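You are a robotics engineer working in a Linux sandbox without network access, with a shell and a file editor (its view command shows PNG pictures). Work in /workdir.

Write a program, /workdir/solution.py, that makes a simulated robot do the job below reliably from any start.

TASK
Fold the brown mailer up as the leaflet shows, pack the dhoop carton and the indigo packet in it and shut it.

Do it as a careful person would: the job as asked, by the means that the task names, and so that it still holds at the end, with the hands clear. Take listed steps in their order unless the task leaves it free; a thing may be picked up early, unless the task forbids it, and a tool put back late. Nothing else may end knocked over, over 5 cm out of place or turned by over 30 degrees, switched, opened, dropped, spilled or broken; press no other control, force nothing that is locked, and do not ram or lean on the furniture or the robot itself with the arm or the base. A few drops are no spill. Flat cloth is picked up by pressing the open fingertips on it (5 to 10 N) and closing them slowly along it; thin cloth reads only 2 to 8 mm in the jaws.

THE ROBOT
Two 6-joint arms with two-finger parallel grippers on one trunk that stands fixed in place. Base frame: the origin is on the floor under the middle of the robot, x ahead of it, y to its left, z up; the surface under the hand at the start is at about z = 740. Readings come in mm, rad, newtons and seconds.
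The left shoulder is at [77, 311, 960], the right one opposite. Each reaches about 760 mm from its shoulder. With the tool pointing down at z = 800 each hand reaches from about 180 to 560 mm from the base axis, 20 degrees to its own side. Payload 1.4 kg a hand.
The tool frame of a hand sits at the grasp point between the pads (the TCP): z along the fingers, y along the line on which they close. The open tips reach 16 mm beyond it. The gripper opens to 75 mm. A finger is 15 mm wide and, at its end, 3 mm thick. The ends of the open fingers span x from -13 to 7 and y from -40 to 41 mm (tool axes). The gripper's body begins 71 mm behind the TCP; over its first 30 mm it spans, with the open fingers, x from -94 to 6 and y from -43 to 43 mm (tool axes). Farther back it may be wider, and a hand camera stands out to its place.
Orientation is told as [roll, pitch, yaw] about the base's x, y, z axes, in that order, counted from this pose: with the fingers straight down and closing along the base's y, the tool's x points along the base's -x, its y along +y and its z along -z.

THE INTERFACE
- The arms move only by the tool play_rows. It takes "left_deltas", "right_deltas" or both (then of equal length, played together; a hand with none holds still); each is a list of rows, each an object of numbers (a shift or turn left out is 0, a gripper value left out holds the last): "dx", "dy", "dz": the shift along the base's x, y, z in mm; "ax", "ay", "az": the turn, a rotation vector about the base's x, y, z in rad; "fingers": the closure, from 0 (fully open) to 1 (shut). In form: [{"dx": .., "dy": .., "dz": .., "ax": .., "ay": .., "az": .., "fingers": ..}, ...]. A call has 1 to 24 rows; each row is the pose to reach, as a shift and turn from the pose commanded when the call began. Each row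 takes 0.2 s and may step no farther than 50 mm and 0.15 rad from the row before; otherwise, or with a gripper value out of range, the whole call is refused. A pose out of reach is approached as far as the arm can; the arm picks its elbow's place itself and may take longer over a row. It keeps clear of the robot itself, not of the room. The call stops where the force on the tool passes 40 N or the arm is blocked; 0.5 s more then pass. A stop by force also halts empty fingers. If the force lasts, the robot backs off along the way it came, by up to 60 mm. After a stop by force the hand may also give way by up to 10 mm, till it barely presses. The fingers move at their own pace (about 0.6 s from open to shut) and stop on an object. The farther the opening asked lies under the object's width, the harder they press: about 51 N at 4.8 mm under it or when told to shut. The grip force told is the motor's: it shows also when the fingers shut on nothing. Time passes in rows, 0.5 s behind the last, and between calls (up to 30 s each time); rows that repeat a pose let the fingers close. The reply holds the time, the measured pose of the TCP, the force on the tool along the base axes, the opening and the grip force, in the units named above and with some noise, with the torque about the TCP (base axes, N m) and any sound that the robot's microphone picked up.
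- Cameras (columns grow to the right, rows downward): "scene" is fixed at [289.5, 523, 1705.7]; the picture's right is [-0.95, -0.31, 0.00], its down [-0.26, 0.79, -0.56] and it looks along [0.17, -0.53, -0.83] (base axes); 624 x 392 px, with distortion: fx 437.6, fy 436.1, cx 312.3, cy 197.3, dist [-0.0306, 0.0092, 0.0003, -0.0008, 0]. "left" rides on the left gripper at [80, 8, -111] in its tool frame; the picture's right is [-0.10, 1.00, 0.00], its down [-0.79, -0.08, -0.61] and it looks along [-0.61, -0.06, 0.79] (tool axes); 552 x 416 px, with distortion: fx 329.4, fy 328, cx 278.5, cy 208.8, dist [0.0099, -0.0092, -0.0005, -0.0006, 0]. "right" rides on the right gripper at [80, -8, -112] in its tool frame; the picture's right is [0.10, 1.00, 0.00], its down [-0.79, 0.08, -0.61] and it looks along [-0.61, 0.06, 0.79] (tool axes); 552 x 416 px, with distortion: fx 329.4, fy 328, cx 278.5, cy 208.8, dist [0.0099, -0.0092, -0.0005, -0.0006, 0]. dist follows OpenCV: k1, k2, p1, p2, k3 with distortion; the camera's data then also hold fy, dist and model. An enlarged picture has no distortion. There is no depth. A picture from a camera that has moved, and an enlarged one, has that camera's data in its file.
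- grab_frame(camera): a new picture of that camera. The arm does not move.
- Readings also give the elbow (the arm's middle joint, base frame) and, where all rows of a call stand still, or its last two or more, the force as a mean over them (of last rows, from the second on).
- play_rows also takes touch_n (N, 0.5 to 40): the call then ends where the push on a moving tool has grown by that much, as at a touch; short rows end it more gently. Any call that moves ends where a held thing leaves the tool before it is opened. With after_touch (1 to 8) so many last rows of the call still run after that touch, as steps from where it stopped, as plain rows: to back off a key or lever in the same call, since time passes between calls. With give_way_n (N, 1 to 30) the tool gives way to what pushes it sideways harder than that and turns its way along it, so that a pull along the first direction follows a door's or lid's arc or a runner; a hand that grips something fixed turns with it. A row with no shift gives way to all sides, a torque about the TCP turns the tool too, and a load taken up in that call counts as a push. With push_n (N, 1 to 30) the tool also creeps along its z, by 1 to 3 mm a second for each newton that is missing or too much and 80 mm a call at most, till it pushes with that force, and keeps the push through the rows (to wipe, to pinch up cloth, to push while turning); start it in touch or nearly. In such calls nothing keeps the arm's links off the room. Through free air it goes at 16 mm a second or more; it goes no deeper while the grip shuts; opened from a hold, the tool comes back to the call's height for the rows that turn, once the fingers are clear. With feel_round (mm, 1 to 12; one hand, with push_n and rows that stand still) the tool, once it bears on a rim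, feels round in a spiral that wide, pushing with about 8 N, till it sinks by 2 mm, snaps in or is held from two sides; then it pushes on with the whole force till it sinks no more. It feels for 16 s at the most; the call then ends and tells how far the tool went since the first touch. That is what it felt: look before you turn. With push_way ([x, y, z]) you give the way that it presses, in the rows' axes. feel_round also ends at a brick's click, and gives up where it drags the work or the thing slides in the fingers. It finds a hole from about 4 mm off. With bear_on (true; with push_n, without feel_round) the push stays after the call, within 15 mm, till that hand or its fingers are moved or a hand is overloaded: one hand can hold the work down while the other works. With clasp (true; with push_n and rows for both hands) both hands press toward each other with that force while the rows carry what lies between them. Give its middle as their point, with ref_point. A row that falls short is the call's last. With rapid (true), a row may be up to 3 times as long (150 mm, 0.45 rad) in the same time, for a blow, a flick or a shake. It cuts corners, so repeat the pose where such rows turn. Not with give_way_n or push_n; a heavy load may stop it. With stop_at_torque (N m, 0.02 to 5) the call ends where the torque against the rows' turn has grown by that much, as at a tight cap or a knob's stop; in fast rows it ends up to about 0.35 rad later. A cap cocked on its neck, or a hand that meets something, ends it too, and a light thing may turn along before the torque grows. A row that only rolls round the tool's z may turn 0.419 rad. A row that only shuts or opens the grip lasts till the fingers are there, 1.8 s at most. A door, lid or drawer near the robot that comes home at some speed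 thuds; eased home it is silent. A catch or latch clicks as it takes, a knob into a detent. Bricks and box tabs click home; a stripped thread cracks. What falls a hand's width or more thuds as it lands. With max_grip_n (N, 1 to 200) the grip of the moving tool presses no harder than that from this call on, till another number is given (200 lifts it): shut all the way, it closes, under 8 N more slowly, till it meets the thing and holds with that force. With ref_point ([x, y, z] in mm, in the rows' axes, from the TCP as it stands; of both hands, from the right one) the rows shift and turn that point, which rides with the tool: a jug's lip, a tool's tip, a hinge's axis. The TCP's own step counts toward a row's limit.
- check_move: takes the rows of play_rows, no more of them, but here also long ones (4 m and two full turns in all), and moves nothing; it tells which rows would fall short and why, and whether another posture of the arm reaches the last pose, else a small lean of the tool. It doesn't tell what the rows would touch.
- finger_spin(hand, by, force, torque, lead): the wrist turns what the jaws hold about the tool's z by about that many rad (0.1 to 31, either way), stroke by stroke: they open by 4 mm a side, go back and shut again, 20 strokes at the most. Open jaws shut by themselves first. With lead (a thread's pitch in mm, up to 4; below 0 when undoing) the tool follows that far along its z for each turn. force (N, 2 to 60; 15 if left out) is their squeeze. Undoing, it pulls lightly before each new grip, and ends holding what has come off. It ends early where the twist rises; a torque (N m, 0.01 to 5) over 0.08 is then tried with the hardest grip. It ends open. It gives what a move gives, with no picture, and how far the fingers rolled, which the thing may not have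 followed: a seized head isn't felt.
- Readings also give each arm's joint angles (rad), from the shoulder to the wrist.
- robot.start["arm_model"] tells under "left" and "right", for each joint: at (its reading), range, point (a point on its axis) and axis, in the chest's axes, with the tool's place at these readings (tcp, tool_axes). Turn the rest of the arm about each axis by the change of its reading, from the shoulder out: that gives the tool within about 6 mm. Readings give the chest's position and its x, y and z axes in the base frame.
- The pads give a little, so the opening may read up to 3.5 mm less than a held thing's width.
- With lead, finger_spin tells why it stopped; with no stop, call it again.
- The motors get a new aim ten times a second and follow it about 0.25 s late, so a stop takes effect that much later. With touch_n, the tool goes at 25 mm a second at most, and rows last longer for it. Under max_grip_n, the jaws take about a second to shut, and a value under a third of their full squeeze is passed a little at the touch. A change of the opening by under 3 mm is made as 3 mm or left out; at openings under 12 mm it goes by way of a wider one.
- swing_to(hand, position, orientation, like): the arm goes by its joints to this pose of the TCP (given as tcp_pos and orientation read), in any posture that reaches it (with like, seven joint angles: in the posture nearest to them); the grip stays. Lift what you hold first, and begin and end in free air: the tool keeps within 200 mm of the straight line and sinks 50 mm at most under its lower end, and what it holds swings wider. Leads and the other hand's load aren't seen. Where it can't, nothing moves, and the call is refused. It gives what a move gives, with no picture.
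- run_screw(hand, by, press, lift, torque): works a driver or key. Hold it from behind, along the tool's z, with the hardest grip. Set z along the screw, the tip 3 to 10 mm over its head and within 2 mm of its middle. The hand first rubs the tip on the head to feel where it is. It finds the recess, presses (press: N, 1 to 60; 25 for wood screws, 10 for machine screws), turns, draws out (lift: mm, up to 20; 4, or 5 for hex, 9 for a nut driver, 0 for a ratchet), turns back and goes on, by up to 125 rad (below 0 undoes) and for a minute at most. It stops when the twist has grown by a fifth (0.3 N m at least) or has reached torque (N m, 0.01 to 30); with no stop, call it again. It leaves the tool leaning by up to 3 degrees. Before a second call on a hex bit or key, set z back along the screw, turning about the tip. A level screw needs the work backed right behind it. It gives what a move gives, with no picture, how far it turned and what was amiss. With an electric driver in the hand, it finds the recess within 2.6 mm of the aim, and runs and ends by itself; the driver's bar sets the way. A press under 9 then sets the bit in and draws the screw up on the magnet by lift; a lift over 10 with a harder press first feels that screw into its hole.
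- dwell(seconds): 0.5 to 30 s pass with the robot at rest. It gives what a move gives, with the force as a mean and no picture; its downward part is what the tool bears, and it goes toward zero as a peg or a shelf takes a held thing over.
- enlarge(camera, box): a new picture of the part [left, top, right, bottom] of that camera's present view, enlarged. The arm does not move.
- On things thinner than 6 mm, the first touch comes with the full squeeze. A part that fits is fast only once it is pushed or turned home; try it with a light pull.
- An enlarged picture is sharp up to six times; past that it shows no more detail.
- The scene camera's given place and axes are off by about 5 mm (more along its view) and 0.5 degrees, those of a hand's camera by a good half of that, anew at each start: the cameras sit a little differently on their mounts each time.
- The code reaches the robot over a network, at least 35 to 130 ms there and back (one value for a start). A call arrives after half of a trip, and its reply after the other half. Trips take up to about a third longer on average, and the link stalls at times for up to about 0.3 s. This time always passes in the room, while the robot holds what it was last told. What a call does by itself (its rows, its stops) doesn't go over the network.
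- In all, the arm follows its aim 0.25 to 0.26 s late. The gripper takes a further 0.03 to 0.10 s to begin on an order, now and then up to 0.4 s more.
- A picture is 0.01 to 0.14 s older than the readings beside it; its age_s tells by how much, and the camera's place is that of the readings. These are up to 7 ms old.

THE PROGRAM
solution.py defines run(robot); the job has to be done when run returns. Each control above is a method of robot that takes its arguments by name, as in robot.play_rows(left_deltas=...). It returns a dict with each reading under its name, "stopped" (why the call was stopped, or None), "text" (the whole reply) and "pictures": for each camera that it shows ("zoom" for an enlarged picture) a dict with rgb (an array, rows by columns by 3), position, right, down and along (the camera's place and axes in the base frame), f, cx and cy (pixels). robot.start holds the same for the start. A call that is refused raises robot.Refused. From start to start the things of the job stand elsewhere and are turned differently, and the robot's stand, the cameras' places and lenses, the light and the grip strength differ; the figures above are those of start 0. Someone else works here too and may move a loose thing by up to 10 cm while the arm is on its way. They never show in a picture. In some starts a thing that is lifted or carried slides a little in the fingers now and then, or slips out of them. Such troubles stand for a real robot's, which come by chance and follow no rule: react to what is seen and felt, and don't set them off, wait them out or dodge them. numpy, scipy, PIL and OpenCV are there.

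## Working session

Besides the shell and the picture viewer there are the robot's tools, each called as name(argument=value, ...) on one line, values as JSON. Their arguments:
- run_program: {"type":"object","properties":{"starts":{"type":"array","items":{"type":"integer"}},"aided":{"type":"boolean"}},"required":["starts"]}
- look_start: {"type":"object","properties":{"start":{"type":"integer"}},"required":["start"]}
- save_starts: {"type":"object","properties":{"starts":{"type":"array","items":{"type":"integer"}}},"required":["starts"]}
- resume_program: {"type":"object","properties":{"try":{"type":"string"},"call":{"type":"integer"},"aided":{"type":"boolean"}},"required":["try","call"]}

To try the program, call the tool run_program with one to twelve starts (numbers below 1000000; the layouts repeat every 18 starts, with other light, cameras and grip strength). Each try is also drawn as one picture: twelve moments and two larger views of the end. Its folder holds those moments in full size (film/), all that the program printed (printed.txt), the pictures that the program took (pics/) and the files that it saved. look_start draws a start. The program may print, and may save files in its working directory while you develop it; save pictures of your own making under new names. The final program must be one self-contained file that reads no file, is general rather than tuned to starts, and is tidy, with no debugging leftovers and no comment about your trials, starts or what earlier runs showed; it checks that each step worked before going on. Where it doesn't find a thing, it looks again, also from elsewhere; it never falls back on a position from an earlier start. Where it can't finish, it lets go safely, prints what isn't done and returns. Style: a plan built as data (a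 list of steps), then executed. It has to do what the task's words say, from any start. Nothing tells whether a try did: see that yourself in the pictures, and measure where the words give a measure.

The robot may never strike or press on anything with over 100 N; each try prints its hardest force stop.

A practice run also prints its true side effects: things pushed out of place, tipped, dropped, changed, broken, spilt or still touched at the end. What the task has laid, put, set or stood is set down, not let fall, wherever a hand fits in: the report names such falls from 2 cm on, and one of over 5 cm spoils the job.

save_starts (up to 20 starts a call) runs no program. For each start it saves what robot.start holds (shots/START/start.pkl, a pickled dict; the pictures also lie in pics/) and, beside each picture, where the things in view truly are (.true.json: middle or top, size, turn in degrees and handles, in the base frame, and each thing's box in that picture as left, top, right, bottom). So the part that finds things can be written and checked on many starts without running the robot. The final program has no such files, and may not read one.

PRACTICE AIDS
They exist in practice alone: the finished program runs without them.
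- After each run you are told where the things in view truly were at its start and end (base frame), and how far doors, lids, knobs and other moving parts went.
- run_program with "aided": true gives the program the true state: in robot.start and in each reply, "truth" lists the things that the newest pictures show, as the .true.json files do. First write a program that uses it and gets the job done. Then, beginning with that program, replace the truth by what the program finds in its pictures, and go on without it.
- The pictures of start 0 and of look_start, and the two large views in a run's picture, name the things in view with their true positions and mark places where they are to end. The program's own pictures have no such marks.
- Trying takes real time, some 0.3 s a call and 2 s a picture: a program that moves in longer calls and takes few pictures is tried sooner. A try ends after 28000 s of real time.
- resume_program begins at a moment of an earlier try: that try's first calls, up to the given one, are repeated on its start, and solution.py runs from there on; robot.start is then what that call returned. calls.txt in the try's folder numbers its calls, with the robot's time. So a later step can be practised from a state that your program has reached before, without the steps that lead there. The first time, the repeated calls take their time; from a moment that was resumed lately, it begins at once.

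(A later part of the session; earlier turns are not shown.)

```bash
cd /workdir; ls; wc -l src/*.py dev/*.py
```

```text
b
dev
lg
mk
pics
runs
shots
solution.py
src
start0
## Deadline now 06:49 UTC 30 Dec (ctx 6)
   184 src/a_geometry.py
   287 src/b_arms.py
   269 src/c_vision.py
    65 src/d_calibration.py
    69 src/e_items.py
   137 src/f_job.py
    63 src/g_survey.py
   167 src/h_walls.py
   163 src/i_sides.py
   168 src/j_pack.py
   110 src/k_lid.py
    88 src/z_plan.py
     1 dev/arm.py
    21 dev/blank.py
    24 dev/box.py
    50 dev/cal.py
    28 dev/cal2.py
    11 dev/core.py
    48 dev/dry.py
    65 dev/dry2.py
    27 dev/dryitems.py
    21 dev/e1.py
    16 dev/e10.py
    14 dev/e11.py
    16 dev/e12.py
    19 dev/e13.py
    20 dev/e14.py
    21 dev/e15.py
    15 dev/e16.py
    11 dev/e17.py
    28 dev/e18.py
     7 dev/e19.py
    22 dev/e2.py
    15 dev/e3.py
    29 dev/e4.py
    15 dev/e5.py
    11 dev/e6.py
    24 dev/e7.py
    15 dev/e8.py
    20 dev/e9.py
     4 dev/ed.py
    36 dev/fitcol.py
    21 dev/g.py
    49 dev/geo.py
     8 dev/it.py
   448 dev/last_experiment.py
   146 dev/lib0.py
    91 dev/lib1.py
    10 dev/mont.py
    20 dev/rect.py
    12 dev/scan.py
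   185 dev/seq.py
   114 dev/wrap.py
    17 dev/x1.py
    24 dev/x2.py
  3569 total
```

```bash
cd /workdir; cat b; cat dev/wrap.py; cat dev/x2.py
```

```text
#!/usr/bin/env python3
"""./b [final] [runs/0xx:step words] [key=value ...]  builds solution.py"""
import sys,glob,pickle,os
os.chdir('/workdir'); src=''.join(open(f).read() for f in sorted(glob.glob('src/[a-z]_*.py'))).rstrip()+'\n'; opt={}; state=None
for a in sys.argv[1:]:
    if '=' in a: k,v=a.split('=',1); opt[k]=int(v) if v.isdigit() else v
    elif ':' in a:
        d,n=a.split(':'); d=glob.glob(d+'*')[0]; state=[m for k,m in pickle.load(open(d+'/state.pkl','rb')).items() if n in k][0]; print('resume',d,state['calls'],state['name'])
if 'final' not in sys.argv: src+=f'OPT={opt!r}\nSTATE={state!r}\n'+open('dev/wrap.py').read()
open('solution.py','w').write(src)
# ======================= development wrapper =======================
import sys as _sys, types as _types, pickle as _pickle, io as _io, os as _os, time as _time, traceback as _tb, base64 as _b64, zlib as _zlib
_m=_types.ModuleType('sol'); _m.__dict__.update(globals()); _sys.modules['sol']=_m
for _c in list(globals().values()):
    if isinstance(_c,type) and _c.__module__==Trouble.__module__ and _c is not Trouble: _c.__module__='sol'
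_NAME={'front':'front wall','back':'back wall','lid':'lid','flap':'tuck flap'}; _SH={'front':'F','back':'B','lid':'L','flap':'T'}
for _s in SIDES:
    for _k,_n,_h in(('front_ear','front ear','fe'),('back_ear','back ear','be'),('wing','lid wing','w'),('outer','outer wall','o'),('top','wall top','t'),('inner','inner wall','i')):
        _NAME[f'{_s}_{_k}']=f'{_s} {_n}'; _SH[f'{_s}_{_k}']=_s[0]+_h
def _log(*a):
    open('log.txt','a').write(' '.join(str(np.round(x,1).tolist()) if isinstance(x,(np.ndarray,float,np.floating)) else str(x) for x in a)+'\n')
def _where():
    f=[x for x in _tb.extract_stack() if x.filename==_tb.extract_stack()[-1].filename and not x.name.startswith(('_','<')) and x.name not in('g','play','move','travel','run','carry_out','look','look_over','set_jaws')]
    return '/'.join(x.name for x in f[-2:])
def print(*a): _log('!!',*a)
class _Proxy:
    def __init__(s,r): s.r=r; s.start=r.start; s.Refused=r.Refused; s.calls=0; s.fresh={}; s.shape=None; s.dry=type(r).__name__=='Fake'
    def __getattr__(s,k):
        f=getattr(s.r,k)
        def g(**kw):
            s.calls+=1; r=f(**kw)
            if k=='grab_frame':
                for t in r.get('truth',[]): s.fresh[t['name'].replace('brown mailer ','').strip('{}')]=t
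            else:
                s.fresh={}
                extra=[l for l in r['text'].split('\n') if not l.startswith(('clock','left_','right_','chest','left joints','right joints','stops so far'))]
                if extra and k!='dwell': _log('  >>',s.calls,_where(),' | '.join(extra)[:260])
            return r
        return g
def _true_shape(T,guess):
    H={n:T[k] for n,k in _NAME.items() if k in T}
    if not H: return None
    g=Shape(guess,**{n:t['now'] for n,t in H.items()}); free=PLACE+[n for n in CREASES if n not in H]; free.remove('pitch')
    def make(x): return g.but(pitch=x[0],**dict(zip(free,x[1:])))
    def err(x):
        s=make(x); e=[(x[1:][5:]-[g[n] for n in free[5:]])*.02,[x[3]*.1]]
        for n,t in H.items():
            p=PANELS[n]; ax=s.axes(n)@(p.outward[1],-p.outward[0],0); o=np.array(p.outline); u=(o[0,0]+o[-1,0])/2 if p.crease[0]==0 else p.crease[0]
            d=s.point(n,u,p.crease[1])-t['pivot']; a=np.array(t['axis']); a=a*np.sign(a@ax)
            if 'ear' in n or 'wing' in n: d=d-ax*(d@ax)
            e+=[d,(ax-a)*100]
        return np.concatenate(e)
    return make(least_squares(err,[g['pitch']+.01]+[g[n] for n in free]).x),set(H)
def _text(s,seen=None,ref=None):
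    t='%.0f,%.0f,%.0f y%.1f p%.0f r%.0f '%tuple(s[n] for n in PLACE)
    return t+' '.join('%s=%.0f'%(_SH[n],s[n])+('(%+.0f)'%(ref[n]-s[n]) if ref and abs(ref[n]-s[n])>2.5 else '') for n in CREASES if (abs(s[n])>1.5 or ref and abs(ref[n])>2.5) and (seen is None or n in seen))
def _truth(job,guess):
    r=job.hands.robot; t=_true_shape(r.fresh,Shape(r.shape or guess,**{n:guess[n] for n in PLACE}))
    if t: r.shape=t[0]
    return t
def _spy(job,tag=''):
    r=job.hands.robot
    if r.dry or not OPT.get('spy'): return
    r.grab_frame(camera='scene'); t=_truth(job,job.box)
    if t: _log('   spy',tag,_text(*t))
_views=[]; _view0=Eyes.view
def _view(s,side):
    v=_view0(s,side); _views.append((s.robot.calls,side,v.camera.copy(),[p.astype('f4') for p in s.hands.parts(side)[:-3]+s.hands.parts(OTHER[side])])); return v
_look0=Job.look
def _look(job,expected=None,*a,**k):
    r=job.hands.robot; expected=expected or job.box; _views.clear(); t0=_time.time(); fit=bad=None
    try: fit=_look0(job,expected,*a,**k)
    except Trouble as e: bad=e
    t=_truth(job,job.box); q='q%.2f n%d'%(fit.quality,fit.seen.sum()) if fit else 'FAILED'
    if t: d=np.linalg.inv(t[0].ground)@job.box.ground; _log(' look',r.calls,_where(),q,'err[%.1f %.1f %.1f]'%(d[0,3],d[1,3],job.box['yaw']-t[0]['yaw']),_text(*t,job.box))
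    else: _log(' look',r.calls,_where(),q,'est',_text(job.box))
    _pickle.dump(dict(views=list(_views),expected=dict(expected),doubts=k,where=_where(),got=dict(job.box),truth=t and dict(t[0]),seen=t and t[1],things=r.fresh,holds=list(job.holds)),open('look%04d.pkl'%r.calls,'wb'))
    if t and OPT.get('truth') and (bad or OPT['truth']>1 or np.hypot(*d[:2,3])>12): _log('  (truth used)'); job.box=Shape(job.box,**{n:t[0][n] for n in['x','y','yaw',*t[1]]}); return fit
    if bad: raise bad
    return fit
_find0=find_in_view
def find_in_view(view,item,level):
    P=_find0(view,item,level); r=_RB[0]; t=r.fresh.get(item.name); s='none'
    if P is not None: s='%.0f,%.0f y%.0f'%(*P[:2,3],np.degrees(np.arctan2(P[1,0],P[0,0])))
    if t: s+=' true %s y%s t%s'%(t['centre'],t.get('yaw'),t.get('tilt'))
    _log(' item',r.calls,_where(),item.name[:5],s); _pickle.dump(dict(view=_views[-1],item=item.name,level=level,got=P,truth=t),open('item%04d.pkl'%r.calls,'wb')); return P
_RB=[]
_play0=Hands.play
def _play(s,stations,*a,**k):
    _play0(s,stations,*a,**k)
    if OPT.get('spy',0)>1 and OPT.get('in','') in _where(): _spy(s.robot.job)
    if OPT.get('moves') and not s.robot.dry: _log('    mv',s.robot.calls,_where(),*[x for h in stations for x in(h[0],apply(np.linalg.inv(s.robot.job.box.ground)@s.tool(h),(0,0,TIP)).round().astype(int),'e',(s.read_pose(h)-s.commanded[h])[:3,3].round().astype(int),'F',np.round(s.readings[h+'_ft_force']).astype(int),'w%.1f g%.0f'%(s.opening(h),s.readings[h+'_grip_force']))])
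_wait0=Hands.wait
def _wait(s,sec): _wait0(s,sec); _spy(s.robot.job,'wait')
Eyes.view,Job.look,Hands.play,Hands.wait=_view,_look,_play,_wait
_solve0=solve_calibration
def solve_calibration(*a):
    r=_solve0(*a); _log(' cal',len(r[3]),r[3],{h:np.degrees(o).round(1).tolist() for h,o in r[0].items()},_text(r[2])); return r
class _Pk(_pickle.Pickler):
    def persistent_id(s,o): return 'robot' if isinstance(o,_Proxy) else None
_marks={}; _carry0=carry_out; _Job0=Job; _run0=run
class _Stop(BaseException): pass
def carry_out(job,step):
    r=job.hands.robot; r.job=job
    if STATE and not _marks and step.name!=STATE['name']: return True
    f=_io.BytesIO(); job.hands.readings={k:v for k,v in job.hands.readings.items() if k not in('pictures','truth','arm_model')}; _Pk(f).dump((job,r.shape))
    _marks[step.name]=dict(name=step.name,calls=r.calls,job=f.getvalue()); _pickle.dump(_marks,open('state.pkl','wb'))
    if OPT.get('stop') and OPT['stop'] in step.name: raise _Stop
    _log('==',step.name,'call',r.calls,'t=%.0f'%job.hands.readings['clock'],'real %.0f'%(_time.time()-_T0))
    if r.dry: r.r.step=step.name; r.r.job=job
    return _carry0(job,step)
def Job(robot):
    if not STATE: return _Job0(robot)
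    u=_pickle.Unpickler(_io.BytesIO(STATE['job'])); u.persistent_load=lambda p:robot; job,robot.shape=u.load(); robot.calls=STATE['calls']
    job.__dict__={'items':{},'packed':[],**job.__dict__}
    if robot.dry: robot.r.place(job)
    return job
def run(robot):
    global _T0; _T0=_time.time()
    _RB[:]=[_Proxy(robot)]
    try: _run0(_RB[0])
    except _Stop: _log('stopped')
    except Exception as e: _log('CRASH',repr(e),' < '.join('%s:%d'%(x.name,x.lineno) for x in _tb.extract_tb(e.__traceback__)[::-1][:5])); _sys.stdout.write('CRASH')
    _log('end real %.0f'%(_time.time()-_T0))
def _exp(job):
    hands, root, top = job.hands, 161, 80
    length = END_V - root
    def tip(side, ahead, out, height, lean=15, inward=0, down=0):
        sign = SIDES[side]
        return over(job.box, (0, sign * out, height), hand_turn(side, lean, ahead), WIDEST,(0, -sign * inward, -down), (0, 38 * sign, TIP))
    def tips(path): return {side: [tip(side, aheads[side], *each) for each in path] for side in SIDES}
    def on_arc(angle, force=9):
        slant = angle - min(angle / 2, 20)
        return root + length * cos(angle), length * sin(angle), 15 + angle / 5, force * cos(slant), force * sin(slant)
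    def show(tag,pics=False):
        _log(tag,*[x for h in SIDES for x in (h[0],apply(np.linalg.inv(job.box.ground)@hands.tool(h),(0,38*SIDES[h],TIP)),'F',job.box.ground[:3,:3].T@hands.readings[h+'_ft_force'])])
        if pics:
            for h in SIDES: hands.robot.enlarge(camera=h,box=[322,110,422,200] if h=='left' else [135,110,235,200])
    job.look_over()
    hover, beside, away = (END_V + 14, 80), (END_V + 14, 8), (END_V + 15, 110, 20)
    aheads = {side: hands.arms[side].easiest((0, 10, -10, 20, -20), lambda ahead: [tip(side, ahead, *each) for each in (beside, on_arc(top), away)]) for side in SIDES}
    _log(aheads)
    hands.travel({side: tip(side, aheads[side], *hover) for side in SIDES}); job.look()
    hands.move(tips([hover, beside]), rest=2); show('beside')
    for k,p in enumerate([(END_V + 12, 0, 15, 0, 4), (END_V, 0, 15, 2, 4), (END_V, 0, 15, 5, 4), (END_V, 0, 15, 9, 4)]): hands.move(tips([p]), step=8,rest=2); show(str(p),k in(0,1,3))
    for a in (1,3,5,8,12,20,30): hands.move(tips([on_arc(a)]), step=16,rest=2); show(a,a in (3,8)); _spy(job)
    raise _Stop
PLAN[3].act=_exp
```

```bash
cd /workdir; cat src/a_*.py src/b_*.py
```

```text
"""Fold the brown mailer, pack the dhoop carton and the indigo packet in it, and shut it.

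The hand cameras are first calibrated on the flat blank. From then on a hinged model of the mailer is
fitted to their pictures between the moves, and every move is laid out on that model. Card springs back
by about two fifths, so each crease is folded well past its final angle and held there for a while.

Lengths are in mm, forces in N and angles in degrees (joint angles in rad).
"""
import re
from copy import copy
from dataclasses import dataclass, replace
from functools import cached_property, partial
from itertools import combinations_with_replacement, product
from typing import Callable

import cv2
import numpy as np
from scipy.optimize import least_squares
from scipy.spatial.transform import Rotation

TABLE = 740.0
SIDES = {'left': 1, 'right': -1}
OTHER = {'left': 'right', 'right': 'left'}


class Trouble(Exception):
    """Something did not go as it should; the step is begun anew."""


# ---------------------------------------------------------------------------------------------------
# Vectors and poses
# ---------------------------------------------------------------------------------------------------

def vec(*values):
    return np.array(values, float)


X, Y, Z = np.eye(3)


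def sin(degrees):
    return np.sin(np.radians(degrees))


def cos(degrees):
    return np.cos(np.radians(degrees))


def rotation(vector):
    return cv2.Rodrigues(np.array(vector, float))[0]


def rotation_vector(turn):
    return Rotation.from_matrix(turn).as_rotvec()


def about(axis, degrees):
    return rotation(np.radians(degrees) * np.asarray(axis, float))


def pose(turn=np.eye(3), point=(0, 0, 0)):
    matrix = np.eye(4)
    matrix[:3, :3], matrix[:3, 3] = turn, point
    return matrix


def swing(turn, centre):
    """The pose that turns things about `centre`."""
    return pose(turn, centre - turn @ centre)


def apply(matrix, points):
    return np.asarray(points, float) @ matrix[:3, :3].T + matrix[:3, 3]


def difference(target, source):
    """Shift and rotation vector, in base axes, that take one pose to another."""
    return np.r_[target[:3, 3] - source[:3, 3], rotation_vector(target[:3, :3] @ source[:3, :3].T)]


def nudged(source, twist):
    return pose(rotation(twist[3:]) @ source[:3, :3], source[:3, 3] + twist[:3])


def corners(*spans):
    return np.array(list(product(*spans)), float)


# ---------------------------------------------------------------------------------------------------
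# The mailer. Its own axes start at the middle of its floor: u toward the lid, v to the left.
# ---------------------------------------------------------------------------------------------------

HALF_CARD = 1.5
FLOOR_U, LID_U, FLAP_U = 56.4, 121.5, 230.8
EAR_V, WING_V, OUTER_V, TOP_V, INNER_V, END_V = 90.0, 82.2, 93.3, 158.4, 165.1, 226.5


@dataclass
class Panel:
    parent: str
    crease: tuple
    outward: tuple
    outline: list


def blank_panels():
    def whole(half):
        return half + [(u, -v) for u, v in reversed(half) if v]

    panels = {
        'floor': Panel('', (0, 0), (0, 0), whole([(-FLOOR_U, OUTER_V), (FLOOR_U, OUTER_V)])),
        'front': Panel('floor', (-FLOOR_U, 0), (-1, 0), whole(
            [(-111, 0), (-113, 6), (-117, 9.5), (-121.4, 10.5), (-121.4, EAR_V), (-FLOOR_U, EAR_V)])),
        'back': Panel('floor', (FLOOR_U, 0), (1, 0), whole([(FLOOR_U, EAR_V), (LID_U, EAR_V)])),
        'lid': Panel('back', (LID_U, 0), (1, 0), whole([(LID_U, WING_V), (FLAP_U, WING_V)])),
        'flap': Panel('lid', (FLAP_U, 0), (1, 0), whole(
            [(FLAP_U, 77), (266, 77), (274.5, 75.3), (281.5, 70.6), (286.3, 63.5), (288, 55)])),
    }
    ear = [(119.4, EAR_V), (117.5, 117), (103.5, 141.5), (63, 141.5), (59.3, 137.5), (59.3, EAR_V)]
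    wing = [(123.5, WING_V), (125, 91), (129, 101), (135.5, 110), (144, 118.5), (155, 127.5),
            (169.5, 137.5), (203.5, 137.5), (222.8, WING_V)]
    for side, sign in SIDES.items():
        for name, parent, outline in (
                ('front_ear', 'front', [(-u, v) for u, v in ear]),
                ('back_ear', 'back', ear),
                ('wing', 'lid', wing),
                ('outer', 'floor', [(-57.5, OUTER_V), (-57.5, TOP_V), (57.5, TOP_V), (57.5, OUTER_V)]),
                ('top', f'{side}_outer', [(-53.3, TOP_V), (-53.1, INNER_V), (53.1, INNER_V), (53.3, TOP_V)]),
                ('inner', f'{side}_top', [(-53.1, INNER_V), (-50.5, END_V), (50.5, END_V), (53.1, INNER_V)])):
            panels[f'{side}_{name}'] = Panel(parent, (0, sign * outline[0][1]), (0, sign),
                                             [(u, sign * v) for u, v in outline])
    return panels


PANELS = blank_panels()
INDEX = {name: index for index, name in enumerate(PANELS)}
CREASES = list(PANELS)[1:]
PLACE = ['x', 'y', 'z', 'yaw', 'pitch', 'roll']


class Shape(dict):
    """Where the mailer lies and how far each panel is folded up from its parent.

    A pitch above 0 lifts the front about the back crease, one below 0 the back about the front crease.
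    """

    @classmethod
    def flat(cls, **place):
        return cls(dict.fromkeys(PLACE + CREASES, 0.0), **place)

    def but(self, side=None, **changes):
        """A changed copy; with `side`, plain names like `inner` mean that side's panel."""
        return Shape(self, **{name if name in self else f'{side}_{name}': value
                              for name, value in changes.items()})

    @cached_property
    def ground(self):
        """The mailer's level frame on the table."""
        return pose(about(Z, self['yaw']), (self['x'], self['y'], TABLE))

    @cached_property
    def frames(self):
        """For each panel, the pose that takes points of the flat blank to the base frame."""
        pivot = vec(FLOOR_U * np.sign(self['pitch']), 0, HALF_CARD)
        frames = [self.ground @ pose(about(X, self['roll']), self['z'] * Z) @ swing(about(Y, self['pitch']), pivot)]
        for name in CREASES:
            panel = PANELS[name]
            turn = about((panel.outward[1], -panel.outward[0], 0), self[name])
            frames.append(frames[INDEX[panel.parent]] @ swing(turn, vec(*panel.crease, HALF_CARD)))
        return np.array(frames)

    def frame(self, panel):
        return self.frames[INDEX[panel]]

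    def axes(self, panel):
        return self.frame(panel)[:3, :3]

    def point(self, panel, u, v, height=HALF_CARD):
        return apply(self.frame(panel), (u, v, height))

    def outline(self):
        return np.array([self.point(name, u, v) for name, panel in PANELS.items() for u, v in panel.outline])


# ---------------------------------------------------------------------------------------------------
# The arms
# ---------------------------------------------------------------------------------------------------

DOWN = np.diag([-1.0, 1.0, -1.0])
WIDEST = 75.0
TIP = 16.0
LINK_RADIUS = 36.0
CAMERA, GAZE = vec(80, 0, -111), vec(-0.44, 0, 0.9)  # in the tool frame
JOINTS = [0, 1, 3, 4, 5, 6]
JOINT_STIFFNESS = vec(70, 80, 80, 11, 9, 5)          # N m per rad
SHELF_FRONT, SHELF_TOP = 164.0, 862.0                # the plate that the shoulders stand on
FINGER_SECTIONS = [(TIP, -6, 2), (0, -21, 6), (-20, -39, 14), (-40, -60, 25), (-56, -94, 30)]  # z, least x, depth


def hand_turn(side, lean=0, ahead=0, spin=0):
    """Fingers down, then spun, leant to the hand's own side, and pointed ahead."""
    sign = SIDES[side]
    return about(Y, -ahead) @ about(X, -sign * lean) @ about(Z, sign * spin) @ DOWN


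def pointing(along, across):
    """The tool's turn with its z along one direction and its x toward another."""
    z = vec(*along) / np.linalg.norm(along)
    x = vec(*across) - z * (z @ across)
    x /= np.linalg.norm(x)
    return np.column_stack([x, np.cross(z, x), z])


def lookout(side, target, distance=340, lean=30, ahead=-10, spin=0):
    """The aim from which a hand's camera sees `target` well clear of the open fingers."""
    return Aim(target, hand_turn(side, lean, ahead, spin), WIDEST, contact=CAMERA + distance * GAZE)


def hand_parts(opening):
    """Corner points of the fingers' pieces, the palm, the motor and the camera, in the tool frame."""
    gap = opening / 2
    sections = [corners((x, 6), (gap, gap + depth), (z,)) for z, x, depth in FINGER_SECTIONS]
    fingers = [np.vstack(pair) * (1, sign, 1) for pair in zip(sections, sections[1:]) for sign in (1, -1)]
    return fingers + [corners((-94, 6), (-45, 45), (-88, -58)), corners((-94, 6), (-gap - 30, gap + 30), (-68, -56)),
                      corners((-76, -13), (-31, 31), (-200, -88)), corners((-13, 93), (-20, 20), (-130, -106))]


@dataclass
class Aim:
    """A hand's goal: its `contact` point (tool frame) at `point`, pushing there with `force`."""
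    point: np.ndarray
    turn: np.ndarray
    opening: float = None
    force: tuple = (0, 0, 0)
    contact: tuple = (0, 0, 0)

    @property
    def pose(self):
        return pose(self.turn, self.point - self.turn @ self.contact)

    def backed(self, distance):
        return replace(self, point=self.point - distance * self.turn[:, 2])

    def pushing(self, force, at):
        """The same pose, with a force that acts at the point `at`."""
        return replace(self, point=at, force=force, contact=apply(np.linalg.inv(self.pose), at))


class Arm:
    """Kinematics of one arm. A posture is the true joint angles: the readings plus `offsets`."""

    def __init__(self, side, start):
        model = start['arm_model'][side]
        chest = pose(np.array(start['chest axes']).T, start['chest position'])
        self.home = np.array(model['at'])[JOINTS]
        self.low, self.high = np.array(model['range'])[JOINTS].T
        self.points = apply(chest, model['point'])[JOINTS]
        self.axes = np.array(model['axis'])[JOINTS] @ chest[:3, :3].T
        self.axes /= np.linalg.norm(self.axes, axis=1, keepdims=True)
        self.tool = chest @ pose(Rotation.from_matrix(np.array(model['tool_axes']).T).as_matrix(), model['tcp'])
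        self.offsets = np.zeros(6)

    def chain(self, posture):
        """The tool's pose, and a point and the direction of each joint's axis."""
        moved, points, axes = np.eye(4), [], []
        for point, axis, angle in zip(self.points, self.axes, posture - self.home):
            points.append(apply(moved, point))
            axes.append(moved[:3, :3] @ axis)
            moved = moved @ swing(rotation(axis * angle), point)
        return moved @ self.tool, np.array(points), np.array(axes)

    def forward(self, posture):
        return self.chain(posture)[0]

    def jacobian(self, posture, point):
        _, points, axes = self.chain(posture)
        return np.vstack([np.cross(axes, point - points).T, axes.T])

    def inverse(self, target, posture):
        """The posture nearest to `target` that is found from a given one, and what it misses by."""
        weights = vec(1, 1, 1, 200, 200, 200)
        for _ in range(60):
            reached = self.forward(posture)
            error = difference(target, reached) * weights
            if np.abs(error).max() < 0.02:
                break
            slope = self.jacobian(posture, reached[:3, 3]) * weights[:, None]
            step = np.linalg.solve(slope.T @ slope + 25 * np.eye(6), slope.T @ error)
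            posture = np.clip(posture + step * min(1, 0.4 / np.abs(step).max()), self.low, self.high)
        return posture, np.linalg.norm(error)

    def posture_for(self, aim):
        x, y, _ = aim.pose[:3, 3] - self.points[0]
        for roll in (0, -1.5, 1.5):
            posture, miss = self.inverse(aim.pose, vec(np.arctan2(y, x), 0.5, 1.5, 1, 1.57, roll))
            if miss < 1:
                break
        return posture, miss

    def forearm(self, posture):
        """Points along the middle of the links from the elbow to the wrist."""
        tool, joints, _ = self.chain(posture)
        wrist = apply(tool, (-45, 0, -166))
        return np.array([joints[2], joints[3], wrist + 1.5 * (joints[4] - wrist), wrist])

    def room(self, aim):
        """How easily an aim is taken: the least of its margins to the joints' ends and to the shelf."""
        posture, miss = self.posture_for(aim)
        if miss > 1:
            return -miss - 30
        outmost = np.vstack([apply(aim.pose, np.vstack(hand_parts(WIDEST))), self.forearm(posture) - LINK_RADIUS])
        return min(np.degrees(np.minimum(posture - self.low, self.high - posture)).min(),
                   np.maximum(outmost[:, 0] - SHELF_FRONT, outmost[:, 2] - SHELF_TOP).min() / 2)

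    def easiest(self, choices, aims):
        """The first choice whose aims are all easy to take, or else the least hard one."""
        rooms = []
        for choice in choices:
            rooms.append(min(map(self.room, aims(choice))))
            if rooms[-1] > 7:
                break
        return choices[np.argmax(rooms)]

    def command(self, posture, aim):
        """The pose to ask for: the soft joints must be aimed beyond the posture to give the force."""
        torques = self.jacobian(posture, aim.point)[:3].T @ aim.force / 1000
        return self.forward(posture + torques / JOINT_STIFFNESS - self.offsets)


class Hands:
    """Plays aims on the robot and keeps its last readings."""

    def __init__(self, robot):
        self.robot = robot
        self.arms = {side: Arm(side, robot.start) for side in SIDES}
        self.readings = robot.start
        self.commanded = {side: arm.tool for side, arm in self.arms.items()}
        self.unsure = set()
        self.clicks = 0

    def read_pose(self, side):
        turn = Rotation.from_euler('xyz', self.readings[f'{side}_orientation']).as_matrix() @ DOWN
        return pose(turn, self.readings[f'{side}_tcp_pos'])

    def joints(self, side):
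        return np.array(self.readings[f'{side}_joint angles'])[JOINTS]

    def posture(self, side):
        arm = self.arms[side]
        return arm.inverse(self.read_pose(side), self.joints(side))[0] + arm.offsets

    def tool(self, side):
        """Where the tool truly is."""
        return self.arms[side].forward(self.posture(side))

    def here(self, side, opening=None):
        tool = self.tool(side)
        return Aim(tool[:3, 3], tool[:3, :3], opening)

    def opening(self, side):
        return self.readings[f'{side}_width']

    def parts(self, side):
        """Corner points of the pieces of a hand and of its forearm, in the base frame."""
        tool = self.tool(side)
        ends = self.arms[side].forearm(self.posture(side))[:, None] + LINK_RADIUS * corners(*[(-1, 1)] * 3)
        return ([apply(tool, part) for part in hand_parts(self.opening(side))]
                + [np.vstack(pair) for pair in zip(ends, ends[1:])])

    def wait(self, seconds):
        self.take(self.robot.dwell(seconds=seconds))

    def take(self, reply):
        self.readings = reply
        self.clicks += sum(line.count('click') for line in reply['text'].splitlines() if line.startswith('heard'))
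        return reply

    def set_jaws(self, sides, opening, grip=200, rest=1):
        self.play({side: [(self.commanded[side], opening)] for side in sides}, 1, rest, max_grip_n=grip)

    def release(self, side, opening):
        """Takes the push off a hand, so that it doesn't jump, and opens it."""
        self.move({side: [self.here(side)]}, step=10)
        self.set_jaws([side], opening, rest=2)

    def pinch(self, sides, least=1.0, most=4.5, grip=200):
        """Shuts the jaws and makes sure that something of the right thickness is between them."""
        self.set_jaws(sides, 0, grip, rest=1 if grip > 50 else 8)
        self.check_grip(sides, least, most)

    def check_grip(self, sides, least=1.0, most=4.5):
        for side in sides:
            if not least < self.opening(side) < most:
                raise Trouble(f'the {side} hand holds {self.opening(side)} mm')

    def move(self, paths, step=40, rest=1, **options):
        """Takes each hand straight from aim to aim, `step` mm a row, and rests at the last."""
        stations = {}
        for side, aims in paths.items():
            arm, posture = self.arms[side], self.posture(side)
            stations[side] = []
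            for aim in aims:
                source = arm.forward(posture)
                twist = difference(aim.pose, source)
                for share in np.linspace(0, 1, 2 + int(np.linalg.norm(twist[3:]) / 0.3))[1:]:
                    posture, _ = arm.inverse(nudged(source, twist * share), posture)
                stations[side].append((arm.command(posture, aim), aim.opening))
        self.play(stations, step, rest, **options)

    def insist(self, side, aim, axes=(1, 1, 1), within=2):
        """Aims on by what the hand still misses along some axes, to get through a resistance of unknown size."""
        for _ in range(3):
            miss = difference(aim.pose, self.tool(side)) * (*axes, 0, 0, 0)
            if np.linalg.norm(miss) > within:
                self.play({side: [(nudged(self.commanded[side], miss), None)]}, 4, 2)

    def travel(self, aims, rest=2):
        """Takes each hand to one aim through free air, joint by joint."""
        stations = {}
        for side, aim in aims.items():
            arm = self.arms[side]
            way = np.linspace(self.posture(side), arm.posture_for(aim)[0], 5)[1:]
            stations[side] = [(arm.command(posture, aim), aim.opening) for posture in way]
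        self.play(stations, 45, rest)
        for side in self.unsure & set(aims):
            self.commanded[side] = self.read_pose(side)
            self.unsure.remove(side)

    def play(self, stations, step, rest, **options):
        rows = {side: [(self.commanded[side], None)] for side in stations}
        for goals in zip(*stations.values()):
            twists = [difference(goal, rows[side][-1][0]) for side, (goal, _) in zip(stations, goals)]
            count = 1 + int(max(max(np.linalg.norm(t[:3]) / step, np.linalg.norm(t[3:]) / 0.13) for t in twists))
            for side, twist, (_, opening) in zip(stations, twists, goals):
                source = rows[side][-1][0]
                rows[side] += [(nudged(source, twist * (k + 1) / count), opening) for k in range(count)]
        rows = {side: path[1:] + path[-1:] * rest for side, path in rows.items()}
        while any(rows.values()):
            deltas = {f'{side}_deltas': [self.row(side, *goal) for goal in path[:24]] for side, path in rows.items()}
            reply = self.take(self.robot.play_rows(**deltas, **options))
            if reply['stopped']:
                self.commanded = {side: self.read_pose(side) for side in SIDES}
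                self.unsure.clear()
                if 'left the tool' not in reply['stopped']:
                    raise Trouble(reply['stopped'])
                done = int(re.search(r'row (\d+)', reply['stopped'])[1]) - 1
                return self.play({side: path[done:] for side, path in rows.items()}, step, 0, **options)
            self.note_commands({side: path[:24] for side, path in rows.items()}, reply['text'])
            rows = {side: path[24:] for side, path in rows.items()}

    def note_commands(self, rows, text):
        """Keeps track of the commanded poses, which stay behind where the last row fell short."""
        failed = []
        for side, path in rows.items():
            self.commanded[side] = path[-1][0]
            short = re.search(rf'{side} hand out of reach[^(]*\b{len(path)} \(.*short by ([\d.]+) mm', text)
            if short:
                self.unsure.add(side)
                if float(short[1]) > 12:
                    self.commanded[side] = self.read_pose(side)
                    failed.append(side)
        if failed:
            raise Trouble(f'the {failed[0]} hand could not get to its aim')

    def row(self, side, goal, opening):
        row = dict(zip(('dx', 'dy', 'dz', 'ax', 'ay', 'az'), difference(goal, self.commanded[side]).tolist()))
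        if opening is not None:
            row['fingers'] = float(np.clip(1 - opening / WIDEST, 0, 1))
        return row
```

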